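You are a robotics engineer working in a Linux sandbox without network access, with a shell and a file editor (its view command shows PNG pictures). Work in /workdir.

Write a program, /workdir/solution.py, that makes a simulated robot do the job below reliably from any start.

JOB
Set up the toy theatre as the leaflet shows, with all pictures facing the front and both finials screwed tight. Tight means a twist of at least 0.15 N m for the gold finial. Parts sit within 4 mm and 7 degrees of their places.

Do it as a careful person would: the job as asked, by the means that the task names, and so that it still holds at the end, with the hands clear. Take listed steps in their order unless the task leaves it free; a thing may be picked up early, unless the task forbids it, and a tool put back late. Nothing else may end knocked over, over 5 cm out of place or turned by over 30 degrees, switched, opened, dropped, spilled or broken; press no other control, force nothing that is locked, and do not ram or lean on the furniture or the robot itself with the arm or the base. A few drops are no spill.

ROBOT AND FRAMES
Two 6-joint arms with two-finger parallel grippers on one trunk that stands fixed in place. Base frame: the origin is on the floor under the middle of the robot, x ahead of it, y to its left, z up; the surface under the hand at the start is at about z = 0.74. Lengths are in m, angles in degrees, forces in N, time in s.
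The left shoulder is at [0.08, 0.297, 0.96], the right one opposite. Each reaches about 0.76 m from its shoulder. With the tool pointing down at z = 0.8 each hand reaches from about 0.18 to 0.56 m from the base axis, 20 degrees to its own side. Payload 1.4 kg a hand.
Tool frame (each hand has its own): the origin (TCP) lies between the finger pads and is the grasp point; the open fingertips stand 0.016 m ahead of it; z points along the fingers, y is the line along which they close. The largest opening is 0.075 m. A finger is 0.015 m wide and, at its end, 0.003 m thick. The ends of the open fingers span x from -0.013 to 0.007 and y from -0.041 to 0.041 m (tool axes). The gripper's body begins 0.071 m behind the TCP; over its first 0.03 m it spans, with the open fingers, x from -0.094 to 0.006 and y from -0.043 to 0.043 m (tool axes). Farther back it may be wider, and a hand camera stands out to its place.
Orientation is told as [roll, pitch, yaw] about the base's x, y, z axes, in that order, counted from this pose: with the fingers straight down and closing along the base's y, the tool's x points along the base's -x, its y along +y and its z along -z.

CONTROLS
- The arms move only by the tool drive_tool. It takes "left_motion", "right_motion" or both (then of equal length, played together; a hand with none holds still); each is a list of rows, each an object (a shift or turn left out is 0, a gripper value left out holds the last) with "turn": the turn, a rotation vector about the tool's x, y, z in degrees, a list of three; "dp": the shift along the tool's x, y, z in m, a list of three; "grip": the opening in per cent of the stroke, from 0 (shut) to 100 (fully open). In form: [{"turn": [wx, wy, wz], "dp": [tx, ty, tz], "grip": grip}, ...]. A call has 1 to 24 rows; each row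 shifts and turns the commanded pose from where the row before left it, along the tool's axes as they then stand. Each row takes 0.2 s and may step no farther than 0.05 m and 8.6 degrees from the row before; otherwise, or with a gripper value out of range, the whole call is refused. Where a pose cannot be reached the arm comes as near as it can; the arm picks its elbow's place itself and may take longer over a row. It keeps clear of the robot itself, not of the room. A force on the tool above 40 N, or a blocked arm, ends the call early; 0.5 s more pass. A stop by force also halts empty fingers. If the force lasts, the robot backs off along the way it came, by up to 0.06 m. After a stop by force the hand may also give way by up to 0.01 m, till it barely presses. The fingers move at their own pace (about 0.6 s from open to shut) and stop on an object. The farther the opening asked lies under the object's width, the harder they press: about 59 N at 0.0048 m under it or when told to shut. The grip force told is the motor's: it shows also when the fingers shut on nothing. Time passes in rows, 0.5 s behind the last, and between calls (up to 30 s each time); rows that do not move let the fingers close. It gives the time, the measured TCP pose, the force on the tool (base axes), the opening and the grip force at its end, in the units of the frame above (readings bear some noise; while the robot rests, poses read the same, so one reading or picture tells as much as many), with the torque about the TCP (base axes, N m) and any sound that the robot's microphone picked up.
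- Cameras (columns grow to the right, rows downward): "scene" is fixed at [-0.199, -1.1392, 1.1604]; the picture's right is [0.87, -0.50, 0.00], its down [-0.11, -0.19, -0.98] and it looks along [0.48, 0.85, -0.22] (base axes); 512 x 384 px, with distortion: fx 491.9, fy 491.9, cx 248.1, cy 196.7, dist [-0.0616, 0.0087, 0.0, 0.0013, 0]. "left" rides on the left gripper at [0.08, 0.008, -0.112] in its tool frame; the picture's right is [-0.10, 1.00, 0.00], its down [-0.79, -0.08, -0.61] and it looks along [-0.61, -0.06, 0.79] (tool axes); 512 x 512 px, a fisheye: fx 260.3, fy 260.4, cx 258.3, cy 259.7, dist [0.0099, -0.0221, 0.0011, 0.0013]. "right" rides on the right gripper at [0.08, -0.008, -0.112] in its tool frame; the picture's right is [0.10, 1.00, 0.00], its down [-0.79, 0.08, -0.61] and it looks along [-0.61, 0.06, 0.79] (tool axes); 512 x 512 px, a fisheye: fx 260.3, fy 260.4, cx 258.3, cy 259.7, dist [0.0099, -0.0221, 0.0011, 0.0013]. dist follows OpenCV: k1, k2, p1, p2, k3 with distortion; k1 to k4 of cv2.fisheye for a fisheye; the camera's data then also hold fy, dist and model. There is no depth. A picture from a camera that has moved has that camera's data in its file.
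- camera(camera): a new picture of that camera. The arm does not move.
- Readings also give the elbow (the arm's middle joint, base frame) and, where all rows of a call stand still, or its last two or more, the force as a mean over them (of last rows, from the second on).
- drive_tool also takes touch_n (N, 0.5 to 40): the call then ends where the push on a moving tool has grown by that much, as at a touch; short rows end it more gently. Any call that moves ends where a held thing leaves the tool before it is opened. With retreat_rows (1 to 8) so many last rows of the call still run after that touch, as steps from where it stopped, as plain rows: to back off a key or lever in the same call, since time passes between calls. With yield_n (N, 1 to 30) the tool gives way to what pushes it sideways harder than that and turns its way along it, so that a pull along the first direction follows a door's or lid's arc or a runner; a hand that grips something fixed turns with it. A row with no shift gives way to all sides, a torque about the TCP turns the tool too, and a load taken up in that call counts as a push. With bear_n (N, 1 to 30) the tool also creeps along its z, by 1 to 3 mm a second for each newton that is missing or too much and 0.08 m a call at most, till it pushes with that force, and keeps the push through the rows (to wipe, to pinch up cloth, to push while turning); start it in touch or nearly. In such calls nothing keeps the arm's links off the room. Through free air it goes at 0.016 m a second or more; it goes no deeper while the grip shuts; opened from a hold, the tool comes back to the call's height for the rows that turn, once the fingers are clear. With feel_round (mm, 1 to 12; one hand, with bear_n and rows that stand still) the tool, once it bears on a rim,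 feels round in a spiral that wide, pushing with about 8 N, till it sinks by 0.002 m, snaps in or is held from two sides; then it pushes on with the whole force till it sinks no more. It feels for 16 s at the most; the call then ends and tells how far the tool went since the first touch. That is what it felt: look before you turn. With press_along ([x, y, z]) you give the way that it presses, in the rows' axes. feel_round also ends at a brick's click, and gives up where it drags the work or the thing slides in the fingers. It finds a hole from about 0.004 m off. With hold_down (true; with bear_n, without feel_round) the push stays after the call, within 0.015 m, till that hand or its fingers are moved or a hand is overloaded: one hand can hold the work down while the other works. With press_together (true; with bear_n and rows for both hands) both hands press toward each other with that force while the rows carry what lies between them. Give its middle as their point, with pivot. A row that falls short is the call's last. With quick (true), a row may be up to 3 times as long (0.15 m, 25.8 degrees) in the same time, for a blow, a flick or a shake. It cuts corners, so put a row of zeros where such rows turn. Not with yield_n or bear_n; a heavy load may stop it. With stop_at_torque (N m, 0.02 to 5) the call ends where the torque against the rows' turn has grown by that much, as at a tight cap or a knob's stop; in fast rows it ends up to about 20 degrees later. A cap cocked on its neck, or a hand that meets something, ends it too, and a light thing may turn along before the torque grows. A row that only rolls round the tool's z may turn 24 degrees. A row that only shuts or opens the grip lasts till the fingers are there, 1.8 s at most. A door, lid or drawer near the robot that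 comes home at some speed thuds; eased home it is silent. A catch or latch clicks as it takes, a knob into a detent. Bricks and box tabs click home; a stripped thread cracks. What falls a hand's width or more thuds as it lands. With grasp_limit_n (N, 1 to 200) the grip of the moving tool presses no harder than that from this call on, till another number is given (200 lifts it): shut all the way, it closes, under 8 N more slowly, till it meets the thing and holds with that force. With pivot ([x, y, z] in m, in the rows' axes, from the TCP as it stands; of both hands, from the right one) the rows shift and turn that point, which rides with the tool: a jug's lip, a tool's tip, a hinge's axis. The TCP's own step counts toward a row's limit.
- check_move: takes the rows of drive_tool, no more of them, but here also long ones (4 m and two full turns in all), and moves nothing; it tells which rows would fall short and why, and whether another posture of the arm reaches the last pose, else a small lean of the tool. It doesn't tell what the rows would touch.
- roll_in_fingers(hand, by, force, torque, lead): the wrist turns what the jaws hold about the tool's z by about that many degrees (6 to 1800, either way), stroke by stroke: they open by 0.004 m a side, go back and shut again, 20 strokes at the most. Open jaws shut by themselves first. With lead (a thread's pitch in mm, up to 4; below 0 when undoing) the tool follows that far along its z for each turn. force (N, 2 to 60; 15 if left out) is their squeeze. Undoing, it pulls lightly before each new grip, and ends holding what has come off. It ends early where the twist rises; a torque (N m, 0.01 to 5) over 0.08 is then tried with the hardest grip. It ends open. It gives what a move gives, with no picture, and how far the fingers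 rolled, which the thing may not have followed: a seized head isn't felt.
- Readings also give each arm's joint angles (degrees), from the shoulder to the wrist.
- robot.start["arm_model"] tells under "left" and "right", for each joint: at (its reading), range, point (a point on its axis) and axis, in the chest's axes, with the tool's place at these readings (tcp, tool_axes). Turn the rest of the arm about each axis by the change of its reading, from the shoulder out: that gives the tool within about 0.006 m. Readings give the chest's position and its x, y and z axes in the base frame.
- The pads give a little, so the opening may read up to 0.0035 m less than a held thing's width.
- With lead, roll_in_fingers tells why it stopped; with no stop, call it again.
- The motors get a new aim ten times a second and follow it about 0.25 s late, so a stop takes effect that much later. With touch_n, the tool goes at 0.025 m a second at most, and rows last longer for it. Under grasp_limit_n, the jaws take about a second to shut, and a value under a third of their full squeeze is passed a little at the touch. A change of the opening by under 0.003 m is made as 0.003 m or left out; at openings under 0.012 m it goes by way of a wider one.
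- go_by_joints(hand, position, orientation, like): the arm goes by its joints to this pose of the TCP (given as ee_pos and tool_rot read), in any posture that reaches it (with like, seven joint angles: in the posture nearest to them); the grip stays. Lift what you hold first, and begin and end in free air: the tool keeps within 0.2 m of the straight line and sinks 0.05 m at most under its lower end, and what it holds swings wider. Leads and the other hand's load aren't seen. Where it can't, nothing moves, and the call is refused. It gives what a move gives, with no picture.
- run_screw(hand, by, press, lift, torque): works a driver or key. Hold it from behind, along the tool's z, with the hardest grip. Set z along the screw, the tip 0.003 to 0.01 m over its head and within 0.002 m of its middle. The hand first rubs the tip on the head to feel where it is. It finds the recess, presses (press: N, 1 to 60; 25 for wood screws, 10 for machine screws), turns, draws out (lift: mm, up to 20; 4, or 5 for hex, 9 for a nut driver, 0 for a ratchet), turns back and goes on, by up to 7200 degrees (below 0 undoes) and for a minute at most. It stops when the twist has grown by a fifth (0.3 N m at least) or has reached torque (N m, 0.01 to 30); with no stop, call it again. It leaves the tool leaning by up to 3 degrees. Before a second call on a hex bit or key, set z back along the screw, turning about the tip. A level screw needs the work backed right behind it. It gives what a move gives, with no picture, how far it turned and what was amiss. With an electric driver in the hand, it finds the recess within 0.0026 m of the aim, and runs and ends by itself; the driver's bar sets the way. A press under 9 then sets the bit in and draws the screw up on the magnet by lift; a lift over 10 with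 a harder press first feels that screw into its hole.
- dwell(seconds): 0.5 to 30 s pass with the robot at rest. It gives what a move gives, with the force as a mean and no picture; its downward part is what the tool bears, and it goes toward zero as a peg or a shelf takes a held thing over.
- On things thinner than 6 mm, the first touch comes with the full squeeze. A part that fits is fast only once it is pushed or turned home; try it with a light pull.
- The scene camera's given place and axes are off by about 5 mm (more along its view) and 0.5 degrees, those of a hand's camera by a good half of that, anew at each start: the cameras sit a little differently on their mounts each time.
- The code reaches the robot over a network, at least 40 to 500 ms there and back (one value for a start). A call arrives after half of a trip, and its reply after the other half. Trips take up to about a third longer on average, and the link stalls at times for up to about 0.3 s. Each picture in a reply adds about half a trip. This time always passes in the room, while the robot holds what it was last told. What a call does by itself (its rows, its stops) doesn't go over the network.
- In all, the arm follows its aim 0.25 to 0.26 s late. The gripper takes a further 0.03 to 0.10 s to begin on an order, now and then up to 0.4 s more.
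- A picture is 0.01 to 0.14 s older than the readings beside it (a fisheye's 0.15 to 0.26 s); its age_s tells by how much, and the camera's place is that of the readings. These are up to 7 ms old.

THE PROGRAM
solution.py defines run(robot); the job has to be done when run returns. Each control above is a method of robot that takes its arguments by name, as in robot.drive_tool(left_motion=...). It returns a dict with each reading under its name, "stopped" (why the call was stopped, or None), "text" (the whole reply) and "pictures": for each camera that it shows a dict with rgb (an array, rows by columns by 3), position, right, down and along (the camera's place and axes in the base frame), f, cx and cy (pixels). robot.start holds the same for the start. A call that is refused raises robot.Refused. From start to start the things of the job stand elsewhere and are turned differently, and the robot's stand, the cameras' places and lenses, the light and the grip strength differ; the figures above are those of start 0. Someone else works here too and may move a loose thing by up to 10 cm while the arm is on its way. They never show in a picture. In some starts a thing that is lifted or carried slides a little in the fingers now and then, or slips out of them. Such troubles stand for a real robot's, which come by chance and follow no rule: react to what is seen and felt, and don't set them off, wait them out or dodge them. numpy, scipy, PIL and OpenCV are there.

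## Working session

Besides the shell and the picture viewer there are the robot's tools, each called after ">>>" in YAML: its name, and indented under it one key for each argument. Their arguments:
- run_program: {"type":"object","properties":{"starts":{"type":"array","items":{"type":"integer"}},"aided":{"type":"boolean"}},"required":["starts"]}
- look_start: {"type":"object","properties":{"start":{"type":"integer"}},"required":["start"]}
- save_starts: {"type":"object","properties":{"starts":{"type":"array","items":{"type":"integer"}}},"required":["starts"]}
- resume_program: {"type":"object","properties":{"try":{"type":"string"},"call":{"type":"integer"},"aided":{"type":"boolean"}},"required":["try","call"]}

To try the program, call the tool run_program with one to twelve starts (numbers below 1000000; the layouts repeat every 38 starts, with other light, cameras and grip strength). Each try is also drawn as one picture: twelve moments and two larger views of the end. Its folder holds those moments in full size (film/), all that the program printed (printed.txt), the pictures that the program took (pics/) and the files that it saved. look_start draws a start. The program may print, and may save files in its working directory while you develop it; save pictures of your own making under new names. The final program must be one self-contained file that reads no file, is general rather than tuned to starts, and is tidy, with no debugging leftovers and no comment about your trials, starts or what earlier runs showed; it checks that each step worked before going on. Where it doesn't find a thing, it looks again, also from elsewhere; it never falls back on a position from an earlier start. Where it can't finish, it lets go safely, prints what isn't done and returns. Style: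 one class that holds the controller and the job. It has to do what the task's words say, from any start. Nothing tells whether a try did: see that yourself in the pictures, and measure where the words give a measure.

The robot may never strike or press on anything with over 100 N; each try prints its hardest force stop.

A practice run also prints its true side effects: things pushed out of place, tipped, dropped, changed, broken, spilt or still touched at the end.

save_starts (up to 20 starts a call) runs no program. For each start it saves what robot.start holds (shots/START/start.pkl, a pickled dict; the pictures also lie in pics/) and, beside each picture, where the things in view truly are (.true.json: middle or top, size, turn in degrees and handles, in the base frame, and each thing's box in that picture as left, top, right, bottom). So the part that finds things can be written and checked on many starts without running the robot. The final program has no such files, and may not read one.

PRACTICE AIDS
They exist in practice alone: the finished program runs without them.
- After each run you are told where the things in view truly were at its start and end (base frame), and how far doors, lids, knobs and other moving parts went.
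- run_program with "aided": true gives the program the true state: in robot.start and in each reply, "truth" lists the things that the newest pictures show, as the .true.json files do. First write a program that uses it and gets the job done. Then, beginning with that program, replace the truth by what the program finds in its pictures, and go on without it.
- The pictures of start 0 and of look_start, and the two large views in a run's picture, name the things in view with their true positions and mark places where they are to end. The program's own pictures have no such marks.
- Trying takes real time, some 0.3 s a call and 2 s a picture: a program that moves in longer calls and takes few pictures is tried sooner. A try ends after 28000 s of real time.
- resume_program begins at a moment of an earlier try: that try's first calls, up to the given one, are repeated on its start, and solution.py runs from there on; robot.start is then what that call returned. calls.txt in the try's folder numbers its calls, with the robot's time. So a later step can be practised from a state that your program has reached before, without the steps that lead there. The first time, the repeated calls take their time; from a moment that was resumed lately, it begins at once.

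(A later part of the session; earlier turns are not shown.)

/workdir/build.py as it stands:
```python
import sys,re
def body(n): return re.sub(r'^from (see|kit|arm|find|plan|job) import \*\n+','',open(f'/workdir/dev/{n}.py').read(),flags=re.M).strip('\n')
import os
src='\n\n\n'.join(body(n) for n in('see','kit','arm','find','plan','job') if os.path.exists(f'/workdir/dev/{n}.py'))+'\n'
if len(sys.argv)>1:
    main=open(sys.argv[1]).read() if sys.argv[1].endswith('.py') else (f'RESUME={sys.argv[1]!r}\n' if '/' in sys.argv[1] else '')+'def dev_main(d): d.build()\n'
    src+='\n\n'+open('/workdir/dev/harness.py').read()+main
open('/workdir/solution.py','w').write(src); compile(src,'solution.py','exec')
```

```bash
cd /workdir && python build.py && wc -l solution.py && sed -n 1,420p solution.py
```

```text
2295 solution.py
from contextlib import contextmanager, suppress
from types import SimpleNamespace as Thing

import cv2
import numpy as np
from scipy import ndimage
from scipy.optimize import least_squares
from scipy.spatial import cKDTree
from scipy.spatial.distance import cdist
from scipy.spatial.transform import Rotation

MM, DEG = 1e-3, np.pi / 180
X, Y, Z = np.eye(3)
TOOL_DOWN = np.diag([-1.0, 1, -1])
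TABLE_HEIGHT = 0.74


# ---------------------------------------------------------------- poses

def spin(vectors):
    """The rotation matrices of rotation vectors."""
    vectors = np.asarray(vectors, float)
    if vectors.ndim == 1:
        return cv2.Rodrigues(vectors)[0]
    return Rotation.from_rotvec(vectors.reshape(-1, 3)).as_matrix().reshape(*vectors.shape, 3)


def spin_of(matrices):
    return Rotation.from_matrix(matrices.reshape(-1, 3, 3)).as_rotvec().reshape(matrices.shape[:-1])


def pose(place=(0, 0, 0), axes=np.eye(3)):
    result = np.zeros((*np.broadcast_shapes(np.shape(place)[:-1], axes.shape[:-2]), 4, 4))
    result[..., :3, :3], result[..., :3, 3], result[..., 3, 3] = axes, place, 1
    return result


def inverse(poses):
    axes = np.swapaxes(poses[..., :3, :3], -1, -2)
    return pose(-(axes @ poses[..., :3, 3:])[..., 0], axes)


def apply(poses, points):
    shift = poses[..., :3, 3] if poses.ndim == 2 else poses[..., None, :3, 3]
    return np.asarray(points, float) @ np.swapaxes(poses[..., :3, :3], -1, -2) + shift


def nudge(poses, twists):
    """The poses shifted and turned in their own axes."""
    return poses @ pose(twists[..., :3], spin(twists[..., 3:]))


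def twist_to(poses, goals):
    steps = inverse(poses) @ goals
    return np.concatenate([steps[..., :3, 3], spin_of(steps[..., :3, :3])], -1)


def turned(vectors):
    return pose(axes=spin(vectors))


def shifted(poses, shifts):
    return pose(poses[..., :3, 3] + shifts, poses[..., :3, :3])


def length(vectors):
    return np.linalg.norm(vectors, axis=-1)


def unit(vectors):
    return vectors / (length(vectors)[..., None] + 1e-12)


def spread(shift, turn):
    """A pose's uncertainty from standard deviations in mm and degrees."""
    return np.diag(np.r_[np.ones(3) * shift * MM, np.ones(3) * turn * DEG])


def spread_flat(shift, turn):
    """The same for a thing that can only slide on a level top."""
    return spread(shift, turn)[:, [0, 1, 5]]


# ---------------------------------------------------------------- solids

PAINTS = {  # as they look where the board is an even grey of 135
    'unknown': (128, 128, 128), 'table': (185, 160, 126), 'board': (135, 135, 135), 'wood': (197, 147, 103),
    'rack': (91, 64, 38), 'hole': (19, 10, 5), 'ply': (165, 138, 100), 'hand': (36, 33, 31), 'red': (140, 38, 39),
    'gold': (153, 120, 48), 'steel': (120, 118, 115), 'green': (56, 72, 25), 'purple': (43, 27, 59),
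    'orange': (120, 61, 9), 'pine': (18, 47, 22), 'teal': (19, 67, 61), 'bark': (39, 18, 7), 'rock': (61, 56, 50),
    'wall': (107, 101, 92), 'dusk': (87, 64, 63), 'night': (35, 36, 72), 'paper': (190, 190, 190),
}
PAINT = {name: index for index, name in enumerate(PAINTS)}


def triangulate(outline):
    """Index triples that cover a simple polygon."""
    def turn(a, b, c):
        return (b[0] - a[0]) * (c[..., 1] - a[1]) - (b[1] - a[1]) * (c[..., 0] - a[0])
    left = list(range(len(outline)))
    if cv2.contourArea(outline.astype(np.float32), True) < 0:
        left.reverse()
    triples = []
    while len(left) > 2:
        for k in range(len(left)):
            ear = [left[k - 2], left[k - 1], left[k]]
            a, b, c = outline[ear]
            rest = outline[[i for i in left if i not in ear]].reshape(-1, 2)
            if turn(a, b, c) > 0 and not ((turn(a, b, rest) >= 0) & (turn(b, c, rest) >= 0)
                                          & (turn(c, a, rest) >= 0)).any():
                break
        triples.append(ear)
        left.remove(ear[1])
    return triples


def loft(first, second, paint, caps=None, outline=None, exact=True):
    """A solid between two rings of points (mm); its edges are measured in pictures only if exact."""
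    first, second = np.array(first, float) * MM, np.array(second, float) * MM
    count = len(first)
    fan = triangulate(outline) if outline is not None else [(0, k, k + 1) for k in range(1, count - 1)]
    after = np.roll(np.arange(count), -1)
    faces = np.concatenate([first[np.array(fan)], second[np.array(fan)],
                            np.stack([first, first[after], second[after]], 1),
                            np.stack([first, second[after], second], 1)])
    caps = caps or (paint, paint)
    paints = np.repeat([PAINT[caps[0]], PAINT[caps[1]], PAINT[paint]], [len(fan), len(fan), 2 * count])
    edges = np.concatenate([np.stack(pair, 1) for pair in
                            ((first, first[after]), (second, second[after]), (first, second))])
    return faces, paints, edges if exact else edges[:0]


def prism(outline, axis, low, high, paint, caps=None, exact=True):
    outline = np.array(outline, float).reshape(-1, 2)
    return loft(np.insert(outline, axis, low, 1), np.insert(outline, axis, high, 1), paint, caps, outline, exact)


def box(xs, ys, zs, paint, top=None, exact=True):
    return prism([(xs[0], ys[0]), (xs[1], ys[0]), (xs[1], ys[1]), (xs[0], ys[1])], 2, *zs, paint,
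                 (paint, top or paint), exact)


def ring(radius, z, middle=(0, 0), sides=16):
    angles = np.arange(sides) * 2 * np.pi / sides
    return np.c_[middle[0] + radius * np.cos(angles), middle[1] + radius * np.sin(angles), np.full(sides, z)]


def thin_out(points, pitch):
    """Indices that keep one point in each cell of a grid."""
    return np.sort(np.unique(np.round(points / pitch) @ np.pi ** np.arange(points.shape[1]), return_index=True)[1])


def shape(*solids, pitch=2.5 * MM):
    """Joins solids into a model: faces, points with directions along the edges, and points all over its skin."""
    faces, paints, edges = (np.concatenate(each) for each in zip(*solids))
    counts = np.maximum(1, np.round(length(edges[:, 1] - edges[:, 0]) / pitch)).astype(int)
    share = np.concatenate([(np.arange(n) + 0.5) / n for n in counts] + [[]])[:, None]
    edges = np.repeat(edges, counts, 0)
    points = edges[:, 0] * (1 - share) + edges[:, 1] * share
    areas = length(np.cross(faces[:, 1] - faces[:, 0], faces[:, 2] - faces[:, 0])) / 2
    corners = np.repeat(faces, np.ceil(areas / (1.5 * MM) ** 2).astype(int) * (areas < 0.02), 0)
    mixes = np.random.default_rng(0).dirichlet((1, 1, 1), len(corners))
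    skin = np.r_[faces.reshape(-1, 3), points, np.einsum('ni,nij->nj', mixes, corners)]
    middle = (skin.min(0) + skin.max(0)) / 2
    return Thing(faces=faces, paints=paints, points=points, runs=unit(edges[:, 1] - edges[:, 0]),
                 skin=skin[thin_out(skin, 2.5 * MM)], middle=middle, radius=length(skin - middle).max())


def cast(origin, rays, faces):
    """The nearest face (-1: none) and its distance along each ray."""
    corners = faces - origin
    walls = np.cross(corners, np.roll(corners, -1, 1))
    volume = np.sum(corners[:, 0] * walls[:, 1], 1)
    walls = (walls * np.sign(volume)[:, None, None]).astype(np.float32)
    nearest, depth = np.full(len(rays), -1), np.full(len(rays), 9.0)
    for start in range(0, len(rays), 2000):
        some = rays[start:start + 2000].astype(np.float32)
        inside = (some @ walls[:, 0].T > 0) & (some @ walls[:, 1].T >= 0) & (some @ walls[:, 2].T >= 0)
        ray, face = np.divmod(np.flatnonzero(inside), len(faces))
        far = np.abs(volume[face]) / np.sum(some[ray] * walls[face].sum(1), 1)
        order = np.argsort(-far)
        nearest[start + ray[order]], depth[start + ray[order]] = face[order], far[order]
    return nearest, depth


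# ---------------------------------------------------------------- frames and pictures

def frame(name, parent, place, model=None):
    """A node of the scene: its pose in its parent's axes, and what it looks like."""
    return Thing(name=name, parent=parent, pose=place, model=model)


def world(node):
    return node.pose if node.parent is None else world(node.parent) @ node.pose


def attach(node, parent):
    node.parent, node.pose = parent, inverse(world(parent)) @ world(node)


@contextmanager
def supposing(*changes):
    """Lets nodes stand elsewhere for a while; each change is a node, its parent and its pose."""
    before = [(node, node.parent, node.pose) for node, _, _ in changes]
    for node, parent, place in changes:
        node.parent, node.pose = parent, place
    yield
    for node, parent, place in before:
        node.parent, node.pose = parent, place


def frozen(node):
    return frame(node.name, None, world(node), node.model)


def spread_about(node, shift, turn, pivot=None):
    """A node's uncertainty along and about the axes of a pose; if none is given, upright ones in its middle."""
    local = inverse(world(node)) @ (pose(apply(world(node), node.model.middle)) if pivot is None else pivot)
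    axes = local[:3, :3]
    return np.block([[axes, np.cross(local[:3, 3], axes.T).T], [0 * axes, axes]]) @ spread(shift, turn)


def tone(rgb):
    """Two hues that shading doesn't change, and the brightness."""
    red, green, blue = np.moveaxis(np.log(np.maximum(rgb, 0) + 12.0), -1, 0)
    return np.stack([red - green, blue - green, 0.2 * (red + green + blue)], -1)


TONES = tone(np.array(list(PAINTS.values()), float))


def make_view(picture, eye, blinds=()):
    """A picture taken from the frame 'eye', with its colours balanced on the grey of the board."""
    view = Thing(eye=eye, blinds=list(blinds), rgb=cv2.GaussianBlur(picture['rgb'].astype(np.float32), (0, 0), 0.6),
                 focal=np.array([picture['f'], picture['fy']]), centre=np.array([picture['cx'], picture['cy']]),
                 lens=np.r_[picture['dist'][3::-1], 1.0])
    spots = np.mgrid[0.2:0.72:0.015, -0.5:0.5:0.015, TABLE_HEIGHT:1].reshape(3, -1).T
    pixels = project(view, spots)
    colours = sample(view.rgb, pixels[None])[0][in_picture(view, pixels, 20)]
    greys = colours[(colours.max(1) < 1.22 * colours.min(1)) & (colours.min(1) > 70)]
    if len(greys) > 40:
        view.rgb *= 135 / np.median(greys, 0)
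    return view


def to_pixels(view, points):
    """Pixels of points given in the camera's axes (fisheye)."""
    radius = np.hypot(points[..., 0], points[..., 1]) + 1e-12
    angle = np.arctan2(radius, points[..., 2])
    return points[..., :2] * (angle * np.polyval(view.lens, angle ** 2) / radius)[..., None] * view.focal + view.centre


def project(view, points):
    return to_pixels(view, apply(inverse(world(view.eye)), points))


def to_rays(view, pixels):
    """World directions of pixels."""
    flat = (pixels - view.centre) / view.focal
    radius = np.linalg.norm(flat, axis=-1, keepdims=True)
    angle = radius
    for _ in range(6):
        angle = radius / np.polyval(view.lens, np.minimum(angle, 1.4) ** 2)
    return np.concatenate([unit(flat) * np.sin(angle), np.cos(angle)], -1) @ world(view.eye)[:3, :3].T


def in_picture(view, pixels, margin=4):
    return ((pixels > margin) & (pixels < np.array(view.rgb.shape[1::-1]) - 1 - margin)).all(-1) & (
        np.linalg.norm(pixels - view.centre, axis=-1) < 1.08 * view.focal[0] - margin)


def sample(image, pixels):
    pixels = pixels.astype(np.float32)
    return cv2.remap(image, pixels[..., 0], pixels[..., 1], cv2.INTER_CUBIC, borderMode=cv2.BORDER_REPLICATE)


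def look_along(view, pixels, nodes):
    """What the model shows at these pixels: the index of the node (-1: none), the paint and the distance."""
    origin, rays = world(view.eye)[:3, 3], to_rays(view, pixels)
    owners, paints, depths = np.full(len(rays), -1), np.full(len(rays), PAINT['unknown']), np.full(len(rays), 9.0)
    for index, node in enumerate(nodes + view.blinds):
        place = world(node)
        middle = apply(place, node.model.middle) - origin
        some = np.flatnonzero(middle @ middle - np.maximum(rays @ middle, 0) ** 2 < node.model.radius ** 2)
        if len(some):
            face, depth = cast(origin, rays[some], apply(place, node.model.faces))
            nearer = depth < depths[some]
            some = some[nearer]
            owners[some], paints[some], depths[some] = index, node.model.paints[face[nearer]], depth[nearer]
    return owners, paints, depths


def outlines(view, nodes, wanted):
    """The visible points of the wanted nodes' edges at which two different paints meet."""
    found = []
    for node in wanted:
        points = apply(inverse(world(view.eye)) @ world(node), node.model.points)
        runs = node.model.runs @ (inverse(world(view.eye)) @ world(node))[:3, :3].T
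        pixels = to_pixels(view, points)
        along = to_pixels(view, points + MM * runs) - pixels
        keep = np.flatnonzero(in_picture(view, pixels) & (np.linalg.norm(along, axis=1) > 0.12))
        found.append((np.full(len(keep), [n is node for n in nodes].index(True)), node.model.points[keep],
                      pixels[keep], unit(along[keep, ::-1] * (1, -1)), np.linalg.norm(points[keep], axis=1)))
    owner, points, pixels, normals, depth = (np.concatenate(each) for each in zip(*found))
    owners, paints, depths = (each.reshape(2, -1) for each in
                              look_along(view, np.r_[pixels - 0.6 * normals, pixels + 0.6 * normals], nodes))
    own = (owners == owner) & (np.abs(depths - depth) < 0.006 + 0.03 * depth)
    hidden = (depths < depth - 0.003) & ~own
    keep = np.flatnonzero(own.any(0) & ~hidden.any(0) & (paints[0] != paints[1]))
    keep = keep[thin_out(np.c_[pixels[keep] / 2.5, paints[:, keep].T], 1)]
    return Thing(view=view, owner=owner[keep], points=points[keep], pixels=pixels[keep], normals=normals[keep],
                 paints=paints[:, keep], nodes=nodes)


def find_steps(marks, reach, most=5):
    """Searches the picture across each outline point for steps in colour like the expected one."""
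    offsets = np.arange(-reach - 2, reach + 2.1, 0.5)
    lines = marks.pixels[:, None] + offsets[:, None] * marks.normals[:, None]
    along = marks.normals[:, None, ::-1] * (1, -1)
    colours = sum(sample(marks.view.rgb, lines + side * along) for side in (-1, 0, 1)) / 3
    light = np.maximum(colours, 0) ** 1.5
    slope = light[:, 4:-2] - light[:, 2:-4]
    slope = np.linalg.norm(slope - 0.6 * slope.mean(-1, keepdims=True), axis=-1)
    before, here, after = slope[:, :-2], slope[:, 1:-1], slope[:, 2:]
    peak = (here > before) & (here >= after)
    places = offsets[4:-4] + 0.25 * peak * (after - before) / (2 * here - before - after + 1e-9)
    tones = tone(colours)
    seen = tones[:, 7:-1] - tones[:, 1:-7]
    expected = (TONES[marks.paints[1]] - TONES[marks.paints[0]])[:, None]
    shaded = expected + np.clip(seen - expected, -0.2, 0.2) * Z
    size = np.linalg.norm(seen, axis=-1)
    alike = np.clip(np.sum(unit(seen) * unit(shaded), -1), 0, 1) ** 2
    alike[(marks.paints == PAINT['unknown']).any(0)] = 0.5
    enough = np.clip(0.3 * np.linalg.norm(expected, axis=-1), 0.08, 0.3)
    merit = peak * alike * size ** 2 / (size ** 2 + enough ** 2) * in_picture(marks.view, lines[:, 4:-4], 1)
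    best = np.argsort(-merit, 1)[:, :most]
    return np.take_along_axis(places, best, 1), np.take_along_axis(merit, best, 1)


def offsets_of(all_marks):
    """How far across its edge each outline point now lies from where it was marked (pixels)."""
    result = []
    for marks in all_marks:
        back = inverse(world(marks.view.eye))
        poses = np.array([back @ world(node) for node in marks.nodes])[marks.owner]
        points = np.einsum('nij,nj->ni', poses[:, :3, :3], marks.points) + poses[:, :3, 3]
        result.append(np.sum((to_pixels(marks.view, points) - marks.pixels) * marks.normals, 1))
    return np.concatenate(result)


def fit(views, nodes, wanted, free, rounds=3):
    """Moves the free frames, given as (node, uncertainty), till the wanted nodes' outlines lie on the pictures' edges.

    Returns for each wanted node the number of its outline points and the share of them that was found."""
    starts = [node.pose for node, _ in free]
    ends = np.cumsum([doubt.shape[1] for _, doubt in free])

    def place(values):
        for (node, doubt), start, some in zip(free, starts, np.split(values, ends[:-1])):
            node.pose = nudge(start, doubt @ some)

    values, unity = np.zeros(ends[-1]), np.eye(ends[-1])
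    chance = np.random.default_rng(0)
    covariance = unity
    for round_ in range(rounds):
        all_marks = [outlines(view, nodes, wanted) for view in views]
        owner = np.concatenate([marks.owner for marks in all_marks])
        found = np.zeros(len(owner), bool)
        if len(owner) == 0:
            break
        slopes = []
        for step in unity:
            place(values + 0.01 * step)
            slopes.append(offsets_of(all_marks) / 0.01)
        slopes = np.array(slopes).T
        doubt = np.linalg.norm(slopes, axis=1) * 0.25 ** round_
        reach = int(np.clip(2.5 * np.percentile(doubt, 85), 3, 45))
        steps, merits = (np.concatenate(each) for each in zip(*(find_steps(marks, reach) for marks in all_marks
                                                                if len(marks.owner))))

        def settle(change, widths):
            for width in widths:
                misses = steps - (slopes @ change)[:, None]
                weights = merits * np.exp(-0.5 * (misses / width) ** 2)
                total = weights.sum(1)
                trust = total / (total + 0.1) * np.minimum(1, total + 0.3) / (2 * width) ** 2
                normal = slopes.T @ (trust[:, None] * slopes) + unity
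                pull = slopes.T @ (trust * np.sum(weights * misses, 1) / (total + 1e-9))
                change = change + np.linalg.solve(normal, pull - values - change)
            return weights.max(1).sum() - np.sum((values + change) ** 2), change, normal, misses

        tries = [(0 * values, reach / 2), (0 * values, 1.5)]
        if round_ == 0 and reach > 4:
            guesses = chance.normal(size=(1500, len(values)))
            some = chance.permutation(len(steps))[:300]
            misses = steps[some] - (guesses @ slopes[some].T)[..., None]
            worth = np.max(merits[some] * np.exp(-0.5 * (misses / (reach / 8 + 1)) ** 2), -1).sum(1)
            tries += [(guess, reach / 8 + 1) for guess in guesses[np.argsort(-worth)[:10]]]
        _, change, normal, misses = max((settle(guess, np.geomspace(width, 0.8, 12)) for guess, width in tries),
                                        key=lambda each: each[0])
        values, covariance = values + change, np.linalg.inv(normal)
        place(values)
        found = ((np.abs(misses) < 1.2) & (merits > 0.15)).any(1)
    by_view = np.split(found, np.cumsum([len(marks.owner) for marks in all_marks])[:-1])
    mine = {node.name: owner == [n is node for n in nodes].index(True) for node in wanted}
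    return Thing(count={name: int(own.sum()) for name, own in mine.items()},
                 share={name: float(found[own].sum() / max(1, own.sum())) for name, own in mine.items()},
                 by_view=[(len(some), some.sum() / max(1, len(some))) for some in by_view],
                 covariance=covariance, values=values)


# ---------------------------------------------------------------- the kit (mm)
# Stage axes: origin in the middle of its top, x away from the audience, y to the audience's left, z up.
# The board's axes are those that the stage has where it is delivered.

SLOTS = {  # the slot in the stage (x, y, length) and the rack on the board (x, y)
    'flower bank': ((-50, 0, 84), (-137, 250)),
    'creature': ((-26, -2, 52), (-83, 250)),
    'pine tree': ((-2, -72, 20), (-27, 200)),
    'oak tree': ((-2, 58, 28), (-27, 300)),
```

```bash
cd /workdir && sed -n 420,820p solution.py
```

```text
    'oak tree': ((-2, 58, 28), (-27, 300)),
    'tower': ((22, -42, 38), (-30, -285)),
    'mountain': ((46, 0, 110), (31, 250)),
    'night sky': ((70, 0, 140), (89, 250)),
}
POST_HOLES = {'left post': (-70, 100), 'right post': (-70, -100)}
HANDLE_Y = 374 * MM


def around(middle, half):
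    return middle - half, middle + half


def stage_model():
    openings = [(x, y, 2.2, length / 2) for (x, y, length), _ in SLOTS.values()]
    openings += [(x, y, 5.1, 5.1) for x, y in POST_HOLES.values()]
    return shape(box((-84, 84), (-114, 114), (-18, 0), 'red', 'wood'),
                 *[box(around(x, a), around(y, b), (0, 0.02), 'hole') for x, y, a, b in openings])


def board_model():
    solids = [box((-175, 125), (-380, 380), (-24, -18), 'board')]
    solids += [box((-85, 35), around(y, 4), (-18, 0), 'rack', 'wood') for y in (-374, 374)]
    for (_, _, length), (x, y) in SLOTS.values():
        solids += [box(around(x, 8), around(y, length / 2 + 8), (-18, -8), 'rack', 'wood'),
                   box(around(x, 2.4), around(y, length / 2), (-8, -7.98), 'rock')]
    for y in (-230, -320):
        solids += [box(around(75, 11), around(y, 11), (-18, -6), 'rack', 'wood'),
                   box(around(75, 5.1), around(y, 5.1), (-6, -5.98), 'rock')]
    solids += [box(around(x, 6), (-181, -162), (-18, 2), 'rack', 'wood') for x in (-95, 45)]
    return shape(*solids, pitch=4 * MM)


def over_board(points, margin):
    """Which points, given in the board's axes, lie this far within its outline."""
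    return (np.abs(points[..., :2] - (-0.025, 0)) < np.array([0.15, 0.38]) - margin).all(-1)


def table_model():
    return shape(box((-230, 600), (-800, 800), (-50, -24), 'table', exact=False))


def leaflet_model():
    """Origin in the middle of its foot; it leans back on a stand."""
    return shape(prism([(0, 0), (125, 269), (126, 268.5), (1, 0)], 1, -210, 210, 'paper'), pitch=6 * MM)


def mirrored(*half):
    """A whole outline from the y, z pairs of its left half."""
    half = np.reshape(half, (-1, 2))
    return np.r_[half, (half[::-1] * (-1, 1))[half[::-1, 0] != 0]]


CUTOUTS = {  # painted patches as y, z pairs from the middle of the tab's lower edge
    'flower bank': [('green', (70, 10, 69, 22, 65, 30, 56, 35, 47, 33, 40.5, 26, 35, 29.5, 26, 31, 18, 29, 13, 24.5,
                               7, 28, 0, 29, -8, 28, -14, 24.5, -19, 30, -28, 32, -36, 30, -41, 27, -46, 34, -55, 37,
                               -64, 33, -69, 23, -70, 10))],
    'creature': [('ply', (21, 17, 21.5, 34.5, 27, 37, 30, 44, 29.5, 52, 24, 57, 28, 63, 34, 64, 34, 72, 44, 73, 45.5, 79,
                          30, 87.5, 26.5, 88, 22, 99, 18.5, 88, 15, 85, 12, 77, 6, 85, -4, 88.5, -18, 89, -14.5, 75, -9, 73.5,
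                          -9, 66, -14.5, 66, -17, 62, -30.5, 66, -26.5, 77, -28.5, 86, -37.5, 90, -45, 86, -47.5, 78, -37, 60,
                          -30, 55, -29.5, 44, -24, 35, -21, 17)),
                 ('bark', mirrored(37, 10, 32, 17)),
                 ('teal', (19, 17, 21, 34.5, 10.5, 34.5, 12, 17)),
                 ('teal', (25, 41, 25, 55, -17, 56, -18, 60.5, -29, 62, -33, 68, -38.5, 68, -34, 59, -25, 55, -29, 48, -28, 41,
                           -23, 35.5, -23.5, 29, -19.5, 17, -12, 17, -12, 23, -6.5, 31, -7, 34.5, -16, 35.5, -5, 40, 12, 42)),
                 ('purple', (11.5, 56, 10.5, 71, 5, 83, -5, 87, -17, 88, -13, 76, -8, 74, -7.5, 56))],
    'pine tree': [('pine', mirrored(22.5, 28, 13, 48.3, 19.5, 48.3, 10.5, 68, 15.5, 68, 0, 107)),
                  ('bark', mirrored(15, 10, 6, 16, 6, 28))],
    'oak tree': [('orange', mirrored(0, 60, 9, 62.5, 21, 61, 30, 65.5, 34.5, 76, 33, 84, 29.5, 89, 29, 97, 24, 103.5,
                                     15, 106.5, 9, 112.5, 0, 115)),
                 ('bark', mirrored(20, 10, 9.5, 17, 7, 40, 9, 62))],
    'tower': [('rock', mirrored(27, 10, 23, 23, 14, 33)), ('wall', mirrored(14, 33, 14, 92)),
              ('red', mirrored(19, 92, 0, 127))],
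    'mountain': [('purple', (90, 10, 90, 45, 72, 62, 56, 50, 30, 78, 8, 60, -18, 90, -50, 54, -69, 72, -90, 50, -90, 10))],
    'night sky': [('dusk', mirrored(92, 10, 92, 138)), ('night', mirrored(92, 75, 92, 138))],
}


def cutout_model(name):
    """Origin in the middle of the tab's lower edge; the picture faces -x."""
    half = SLOTS[name][0][2] / 2 - 0.3
    patches = [('ply', mirrored(half - 1.5, 0, half, 1.5, half, 10))] + CUTOUTS[name]
    return shape(*[prism(outline, 0, -2 - 0.01 * layer, 2 - 0.01 * layer, 'ply', (paint, 'ply'), paint != 'night')
                   for layer, (paint, outline) in enumerate(patches)])


def post_model(side):
    """Origin under the peg; the curtain is flush with the front and points to the middle of the stage."""
    curtain = np.array([(8, 13), (20.5, 13), (18.3, 40), (12.7, 61), (31.7, 121), (33.6, 146.5), (8, 146.5)])
    return shape(box((-8, 8), (-8, 8), (12, 146.5), 'gold'), box((-4.8, 4.8), (-4.8, 4.8), (0, 12), 'ply'),
                 loft(ring(3, 146.5, sides=8), ring(3, 165, sides=8), 'steel'),
                 prism(curtain * (-side, 1), 0, -8, -4, 'red'))


def arch_model():
    """Origin under the bar, midway between its holes; the fascia faces -x."""
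    ys = np.linspace(0, 114, 13)
    hem = np.c_[ys, -11 - 5 * np.abs(np.sin(ys * np.pi / 38))]
    return shape(box((-10, 10), (-114, 114), (0, 8), 'red'),
                 prism(mirrored(*hem.ravel(), 114, 8, 62, 8, 40, 15, 20, 28, 0, 33), 0, -14, -10, 'red'),
                 prism(ring(12.5, 0, (0, 13))[:, :2], 0, -14.02, -9.98, 'unknown', exact=False),
                 *[loft(ring(3.3, -0.02, (0, y), 8), ring(3.3, 8.02, (0, y), 8), 'hole') for y in (-100, 100)])


def finial_model():
    """Origin in the middle of its foot."""
    profile = [(12.2, 0), (12.2, 11.5), (5.5, 15.5), (8.1, 20.5), (4.4, 26)]
    return shape(*[loft(ring(*low), ring(*high), 'gold') for low, high in zip(profile, profile[1:])], pitch=2 * MM)


def make_parts():
    """The parts in the order of the leaflet.

    Each has its usual places on the board (homes), its place on the stage, how deep it goes in there, the parts
    that are under its feet there (bearers), and the sides that can be up when it is put aside (rests).
    To be searched for, it has a shape (guide), the sides of that which can be up, and the turns that it is
    easily mistaken by (mixups)."""
    def part(name, kind, model, homes, place, foot, depth, rests, ups, guide=None, mixups=(), bearers=()):
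        return Thing(name=name, kind=kind, model=model, homes=homes, place=place, depth=depth * MM, bearers=bearers,
                     feet=np.outer((1, -1), foot * MM * Y), rests=rests, ups=ups, guide=guide or model,
                     mixups=np.array([np.eye(4), *mixups]), parent=None, pose=None, grips=None, done=False)

    def at(*place, turn=0):
        return pose(np.array(place) * MM, spin(turn * DEG * Z))

    column = shape(box((-8, 8), (-8, 8), (12, 146.5), 'gold'))
    turns = [end @ at(0, 0, 0, turn=turn) for end in (np.eye(4), pose(158.5 * MM * Z, TOOL_DOWN)) for turn in range(0, 360, 45)]
    cutouts = [part(name, 'cutout', cutout_model(name), [at(*rack, -18)], at(x, y, -10), width / 2, 10, [-X, X], [-X, X])
               for name, ((x, y, width), rack) in SLOTS.items()]
    posts = [part(name, 'post', post_model(np.sign(y)), [at(75, -275 + 45 * np.sign(y), -18)], at(x, y, -12), 5, 12,
                  [X, -X, -np.sign(y) * Y], [X], column, turns[1:]) for name, (x, y) in POST_HOLES.items()]
    leanings = [spin(tilt * DEG * Y) @ Z for tilt in (-35, -90, 90, 150)]
    arch = part('arch', 'arch', arch_model(), [at(-25, -172, 2, turn=-90)], at(-70, 0, 136), 100, 17, leanings[:1], leanings,
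                bearers=posts)
    finial = finial_model()
    finials = [part(post.name.replace('post', 'finial'), 'finial', finial, [], post.place @ at(0, 0, 156), 0, 9, [Z], [Z, X],
                    bearers=[post, arch]) for post in posts[::-1]]
    return cutouts + posts + [arch] + finials


# ---------------------------------------------------------------- the arms

UPPER_ARM, FOREARM, FOREARM_BEND, WRIST = 0.264, np.hypot(0.245, 0.06), np.arctan2(0.06, 0.245), 0.074
TOOL_FROM_WRIST = np.array([0.044, 0, 0.1663])
JOINT_RANGES = DEG * np.array([(-140, -88, 2, -88, -88, -118), (140, 118, 175, 88, 88, 118)])
JOINT_LAGS = DEG * np.array([0.12, 0.45, 0.25, 0.3, 0.26, 0.25])  # how far friction keeps each joint behind its aim
JOINT_LEVERS = np.array([0.5, 0.5, 0.45, 0.3, 0.25, 0.15])
# A finger's sections (mm): z, y of its inner and its outer face, x of its slanted edge
FINGER = np.array([(16, 0, 2.5, -5), (5, 0, 4.6, -15), (-6, 0, 6.3, -23), (-20, 0.8, 11, -36), (-34, 2, 17, -60),
                   (-48, 3, 23, -94), (-58, 3, 24, -94)])


def to_joints(hand, tools):
    """The joint angles for tool poses, and how far they stay from the arm's limits (negative: out of reach)."""
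    wrist = tools[..., :3, 3] - tools[..., :3, :3] @ TOOL_FROM_WRIST - hand.shoulder
    swing = np.arctan2(wrist[..., 1], wrist[..., 0])
    local = spin(-swing[..., None] * Z) @ tools[..., :3, :3]
    pitch = np.arctan2(local[..., 0, 2], local[..., 2, 2])
    local = spin(-pitch[..., None] * Y) @ local
    out, up = length(wrist[..., :2]) - 0.02 - WRIST * np.sin(pitch), wrist[..., 2] - WRIST * np.cos(pitch)
    span = np.hypot(out, up)
    bend = np.arccos(np.clip((span ** 2 - UPPER_ARM ** 2 - FOREARM ** 2) / (2 * UPPER_ARM * FOREARM), -1, 1))
    lean = np.arctan2(out, up) - np.arctan2(FOREARM * np.sin(bend), UPPER_ARM + FOREARM * np.cos(bend))
    joints = np.stack([swing, lean, bend + FOREARM_BEND, (pitch - lean - bend - FOREARM_BEND + np.pi) % (2 * np.pi) - np.pi,
                       np.arctan2(local[..., 1, 2], local[..., 2, 2]), np.arctan2(local[..., 0, 1], local[..., 0, 0])], -1)
    spare = np.minimum(joints - JOINT_RANGES[0], JOINT_RANGES[1] - joints).min(-1)
    return joints, np.minimum(spare, 10 * (UPPER_ARM + FOREARM - span))


def to_links(hand, joints):
    """The tool's pose at these joint angles, and each joint's place and axis."""
    axes = np.array([Z, Y, Y, Y, -X, -Z])
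    steps = np.array([hand.shoulder, 0.02 * X, UPPER_ARM * Z, (-0.06, 0, 0.245), WRIST * Z, 0 * Z])
    link, places, directions = np.eye(4), [], []
    for k in range(6):
        link = link @ pose(steps[k], spin(joints[..., k, None] * axes[k]))
        places.append(link[..., :3, 3])
        directions.append(link[..., :3, :3] @ axes[k])
    return Thing(tool=link @ pose(TOOL_FROM_WRIST), places=np.stack(places, -2), axes=np.stack(directions, -2))


def error_effects(hand, joints):
    """How each unknown of the arm's calibration shifts and turns the tool, in the tool's axes."""
    links = to_links(hand, joints)
    tip, axes = links.tool[..., None, :3, 3], links.tool[..., :3, :3]
    masses = np.concatenate([links.places[..., 2:5, :], apply(links.tool, [(-0.04, 0, -0.1)]).reshape(tip.shape)], -2)
    levers = np.cross(masses[..., None, :, :] - links.places[..., :, None, :], -Z)
    beyond = np.array([(1, 1, 1, 1), (1, 1, 1, 1), (0, 1, 1, 1), (0, 0, 1, 1), (0, 0, 0, 1), (0, 0, 0, 1)])
    loads = np.einsum('...jmk,...jk,jm->...j', levers, links.axes, beyond * (1, 0.7, 0.3, 0.7)) / (1, 0.8, 0.4, 0.1, 0.05, 0.02)
    each = np.concatenate([np.cross(links.axes, tip - links.places) @ axes, links.axes @ axes], -1)
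    stand = np.concatenate([np.concatenate([axes, 0 * axes], -1),
                            np.concatenate([np.cross(np.eye(3), tip - (0.45, 0, 0.75)) @ axes, axes], -1)], -2)
    effects = [each * factor[..., None] for factor in (joints ** 0, joints ** 0, loads, np.tanh(8 * loads))]
    return np.swapaxes(np.concatenate(effects + [stand, 0 * each + np.eye(6)], -2), -1, -2)


# The unknowns: each joint's passing play, offset, sag and play under load; the arm's stand; the tool's mount
ERROR_SIZES = np.r_[np.outer([0.35, 0.8, 0.5, 0.4], [1, 0.6, 0.6, 1, 1.3, 1.5]).ravel() * DEG, np.diag(spread((10, 10, 4), (0.3, 0.3, 1.2))),
                    np.diag(spread(1.5, 1.7))]


def true_tool(hand, joints):
    return nudge(to_links(hand, joints).tool, error_effects(hand, joints) @ hand.errors)


def joints_for(hand, tools):
    """The joint readings at which the tool truly has these poses, and how far they stay from the limits."""
    joints, spare = to_joints(hand, tools)
    for _ in range(2):
        errors = error_effects(hand, joints) @ hand.errors
        joints, spare = to_joints(hand, tools @ inverse(nudge(np.eye(4), errors)))
    return joints, spare


def lags_of(hand):
    """How far the joints stand behind their aims, as far as their friction accounts for it."""
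    return np.clip(to_joints(hand, hand.aim)[0] - hand.joints, -JOINT_LAGS, JOINT_LAGS)


def tool_doubt(hand):
    """The uncertainty of the tool's true pose, as a matrix root."""
    effects = error_effects(hand, hand.joints)
    return np.linalg.cholesky(effects @ hand.doubts @ effects.T)


def learn_errors(hand, root, values, covariance):
    """Kalman step: a picture moved the tool by root @ values and left this share of its uncertainty."""
    gain = hand.doubts @ np.linalg.solve(root, error_effects(hand, hand.joints)).T
    hand.errors = hand.errors + gain @ values
    hand.doubts = hand.doubts - gain @ (np.eye(6) - covariance) @ gain.T


def forget_play(hand, travel):
    """The joints' play changes as they move."""
    kept = np.r_[np.full(6, 0.95 * np.exp(-travel / 0.5)), np.full(len(ERROR_SIZES) - 6, 0.9998)]
    hand.errors = hand.errors * kept
    hand.doubts = hand.doubts * np.outer(kept, kept) + np.diag((1 - kept ** 2) * ERROR_SIZES ** 2)


def finger_model(side):
    rings = [np.array([(6, inner, z), (6, outer, z), (back, outer, z), (back, inner, z)]) * (1, side, 1)
             for z, inner, outer, back in FINGER]
    return shape(*[loft(first, second, 'hand', exact=second[0, 2] > -50) for first, second in zip(rings, rings[1:])])


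def palm_model():
    return shape(box((-94, 7), (-45, 45), (-80, -56), 'hand', exact=False),
                 box((68, 92), (-18, 18), (-140, -122), 'hand', exact=False),
                 loft(ring(30, -80, (-44, 0), 8), ring(34, -270, (-44, 0), 8), 'hand', exact=False))


def make_hand(name, start):
    side = 1 if name == 'left' else -1
    tool = frame(name + ' hand', None, np.eye(4), palm_model())
    hand = Thing(name=name, side=side, shoulder=np.add(start['chest position'], (0.06, 0.3 * side, 0)), tool=tool,
                 fingers=[frame(f'{name} finger {k}', tool, np.eye(4), finger_model(k)) for k in (1, -1)],
                 errors=0 * ERROR_SIZES, doubts=np.diag(ERROR_SIZES ** 2), joints=None, held=None, adrift=False)
    take_readings(hand, start)
    hand.aim = hand.read
    hand.eye = frame(name + ' camera', tool, inverse(hand.read) @ camera_pose(start['pictures'][name]))
    return hand


def camera_pose(picture):
    return pose(picture['position'], Rotation.from_matrix(np.c_[picture['right'], picture['down'], picture['along']]).as_matrix())


def take_readings(hand, reply):
    axes = Rotation.from_euler('xyz', reply[hand.name + '_tool_rot'], degrees=True).as_matrix() @ TOOL_DOWN
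    hand.read, hand.opening = pose(reply[hand.name + '_ee_pos'], axes), reply[hand.name + '_width']
    hand.squeeze, hand.twist = reply[hand.name + '_grip_force'], reply[hand.name + '_ft_torque'][2]
    hand.posture = dict(hand=hand.name, position=reply[hand.name + '_ee_pos'], orientation=reply[hand.name + '_tool_rot'],
                        like=reply[hand.name + '_joint angles'])
    joints = to_joints(hand, hand.read)[0]
    if hand.joints is not None and length(joints - hand.joints) > 0.2 * DEG:
        forget_play(hand, length(joints - hand.joints))
    hand.joints, hand.tool.pose = joints, true_tool(hand, joints)
    for finger, side in zip(hand.fingers, (1, -1)):
        finger.pose = pose(side * hand.opening / 2 * Y)


# ---------------------------------------------------------------- room to move

def finger_balls():
    """Balls (x, y, z, radius) that fill a finger."""
    balls, z = [], 13.8
    while z > -56:
        outer, back = (np.interp(-z, -FINGER[:, 0], FINGER[:, column]) for column in (2, 3))
        radius = max(2.2, 0.55 * outer)
        ends = 6 - 0.8 * radius, back + 0.8 * radius
        balls += [(x, outer / 2, z, radius) for x in np.linspace(*ends, int((ends[0] - ends[1]) / (1.7 * radius)) + 2)]
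        z -= 1.7 * radius
    return np.array(balls) * MM


FINGER_BALLS = finger_balls()
PALM_BALLS = MM * np.array([(x, y, -70, 14) for x in np.linspace(-83, -4, 5) for y in np.linspace(-34, 34, 5)]
                           + [(-44, 0, z, 32) for z in (-105, -135, -165, -195)] + [(-84, 0, -93, 19)]
                           + [(x, 0, -114, 9) for x in (0, 20, 40, 58)] + [(80, y, -112, 18) for y in (-10, 10)])


def gripper_balls(opening, load=()):
    """Balls that fill the gripper and the points that it carries, in the tool's axes."""
    finger = FINGER_BALLS + (0, opening / 2, 0, 0)
    load = np.reshape(load, (-1, 3))
    load = load[thin_out(load, 7 * MM)]
    return np.r_[finger, finger * (1, -1, 1, 1), PALM_BALLS, np.c_[load, np.full(len(load), 1 * MM)]]


def arm_balls(hand, joints, tools, gripper):
    """The middles and the radii of balls that fill the gripper and its arm."""
    links = to_links(hand, joints)
    elbow, bend, wrist = (links.places[:, k] for k in (2, 3, 4))
    arm = [wrist + 0.045 * links.axes[:, 4], (wrist + bend) / 2] + [bend + share * (elbow - bend) for share in np.linspace(0, 1, 6)]
    return np.concatenate([apply(tools, gripper[:, :3]), np.stack(arm, 1)], 1), np.r_[gripper[:, 3], 0.036, 0.038, [0.05] * 6]


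def gaps_between(middles, radii, other):
    """For each set of balls, its least distance from another arm's balls."""
    others, sizes = other[0][0], other[1]
    gaps = np.full(len(middles), 1.0)
    for k in np.flatnonzero(cKDTree(others).query(middles, distance_upper_bound=0.16)[0].min(1) < 1):
        gaps[k] = (cdist(middles[k], others) - radii[:, None] - sizes).min()
    return gaps


def gaps_in(room, middles, radii, give=0):
    """For each set of balls, its least distance from the things, the table, the leaflet and the robot's trunk.

    The fingertips may come nearer to the table by 'give'. The bulky parts keep higher beside the board,
    where other things may lie."""
    on_board = over_board(apply(inverse(room.board), middles), -2 * MM)
    x, y, z = np.moveaxis(apply(inverse(room.table @ room.leaflet.pose), middles), -1, 0)
    leaflet = np.maximum.reduce([0.42 * z - 0.9 * x - 2 * MM, np.abs(y) - room.leaflet.half_width, z - 0.275])
    x, y, z = np.moveaxis(apply(inverse(room.table), middles), -1, 0)
    floor = np.where(on_board, -0.018, -0.024 + 0.045 * (np.abs(y) > 0.41) * (radii > 0.0135))
    trunk = np.maximum(middles[..., 0] - 0.15, middles[..., 2] - 0.95)
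    gaps = np.minimum.reduce([z - floor + give * (radii < 4 * MM), leaflet, trunk]) - radii
    for some in (radii <= 0.015, radii > 0.015):
        near = room.things.query(middles[:, some], distance_upper_bound=radii[some].max() + 0.025)[0]
        gaps[:, some] = np.minimum(gaps[:, some], near - radii[some])
    return gaps.min(1, initial=0.025)


def straight_way(first, second):
    return np.linspace(first, second, int(length((second - first) * JOINT_LEVERS) / 0.01) + 3)


def grow(tree, target, free):
    """Adds a way to the tree that goes on from its nearest point toward the target; says whether it gets there."""
    apart = [length((way - target) * JOINT_LEVERS) for way in tree]
    k = np.argmin([each.min() for each in apart])
    start = tree[k][:apart[k].argmin() + 1]
    joints = straight_way(start[-1], target)[1:]
    for first in range(0, len(joints), 8):
        clear = free(joints[first:first + 8])
        if not clear.all():
            tree.append(np.r_[start, joints[:max(first + clear.argmin() - 1, 0)]])
            return False
    tree.append(np.r_[start, joints])
    return True


def connect(ends, stops, free, chance):
    """A free way between two sets of joint angles, or None.

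    Trees grow from both toward the stops till they meet; then the corners of the way are cut."""
    trees = [[ends[:1]], [ends[1:]]]
    for k, stop in enumerate((ends[0], *stops)):
        grow(trees[k % 2], stop, free)
        if grow(trees[1 - k % 2], trees[k % 2][-1][-1], free):
            break
    else:
        return None
    way = np.r_[trees[0][-1], trees[1][-1][-2::-1]]
    for _ in range(80 if k else 0):
        first, second = np.sort(chance.integers(len(way), size=2))
        cut = straight_way(way[first], way[second])
        if len(cut) < second - first and free(cut[1::4]).all() and free(cut).all():
            way = np.r_[way[:first], cut, way[second + 1:]]
    return way


# ---------------------------------------------------------------- searching pictures

def likeness(colours, paints):
    """How much the colours look like these paints, from 0 to 1; shade and sheen count less than hue."""
    miss, tones = tone(colours) - TONES[paints], TONES[paints]
    vivid, ray = length(tones[..., :2]), unit(tones[..., :2] + 1e-6)
    paler = np.sum(miss[..., :2] * ray, -1) / (0.05 + 0.22 * vivid)
    other = (miss[..., 0] * ray[..., 1] - miss[..., 1] * ray[..., 0]) / (0.05 + 0.07 * vivid)
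    return (1 + (paler ** 2 + other ** 2 + (miss[..., 2] / 0.35) ** 2) / 6) ** -3 * (paints != PAINT['unknown'])


def resting(model, up):
    """The model's pose with this side up, its middle over the origin and its lowest point at height 0."""
    axes = Rotation.align_vectors([Z], [up])[0].as_matrix()
    skin = model.skin @ axes.T
    return pose(-np.r_[(axes @ model.middle)[:2], skin[:, 2].min()], axes)
```

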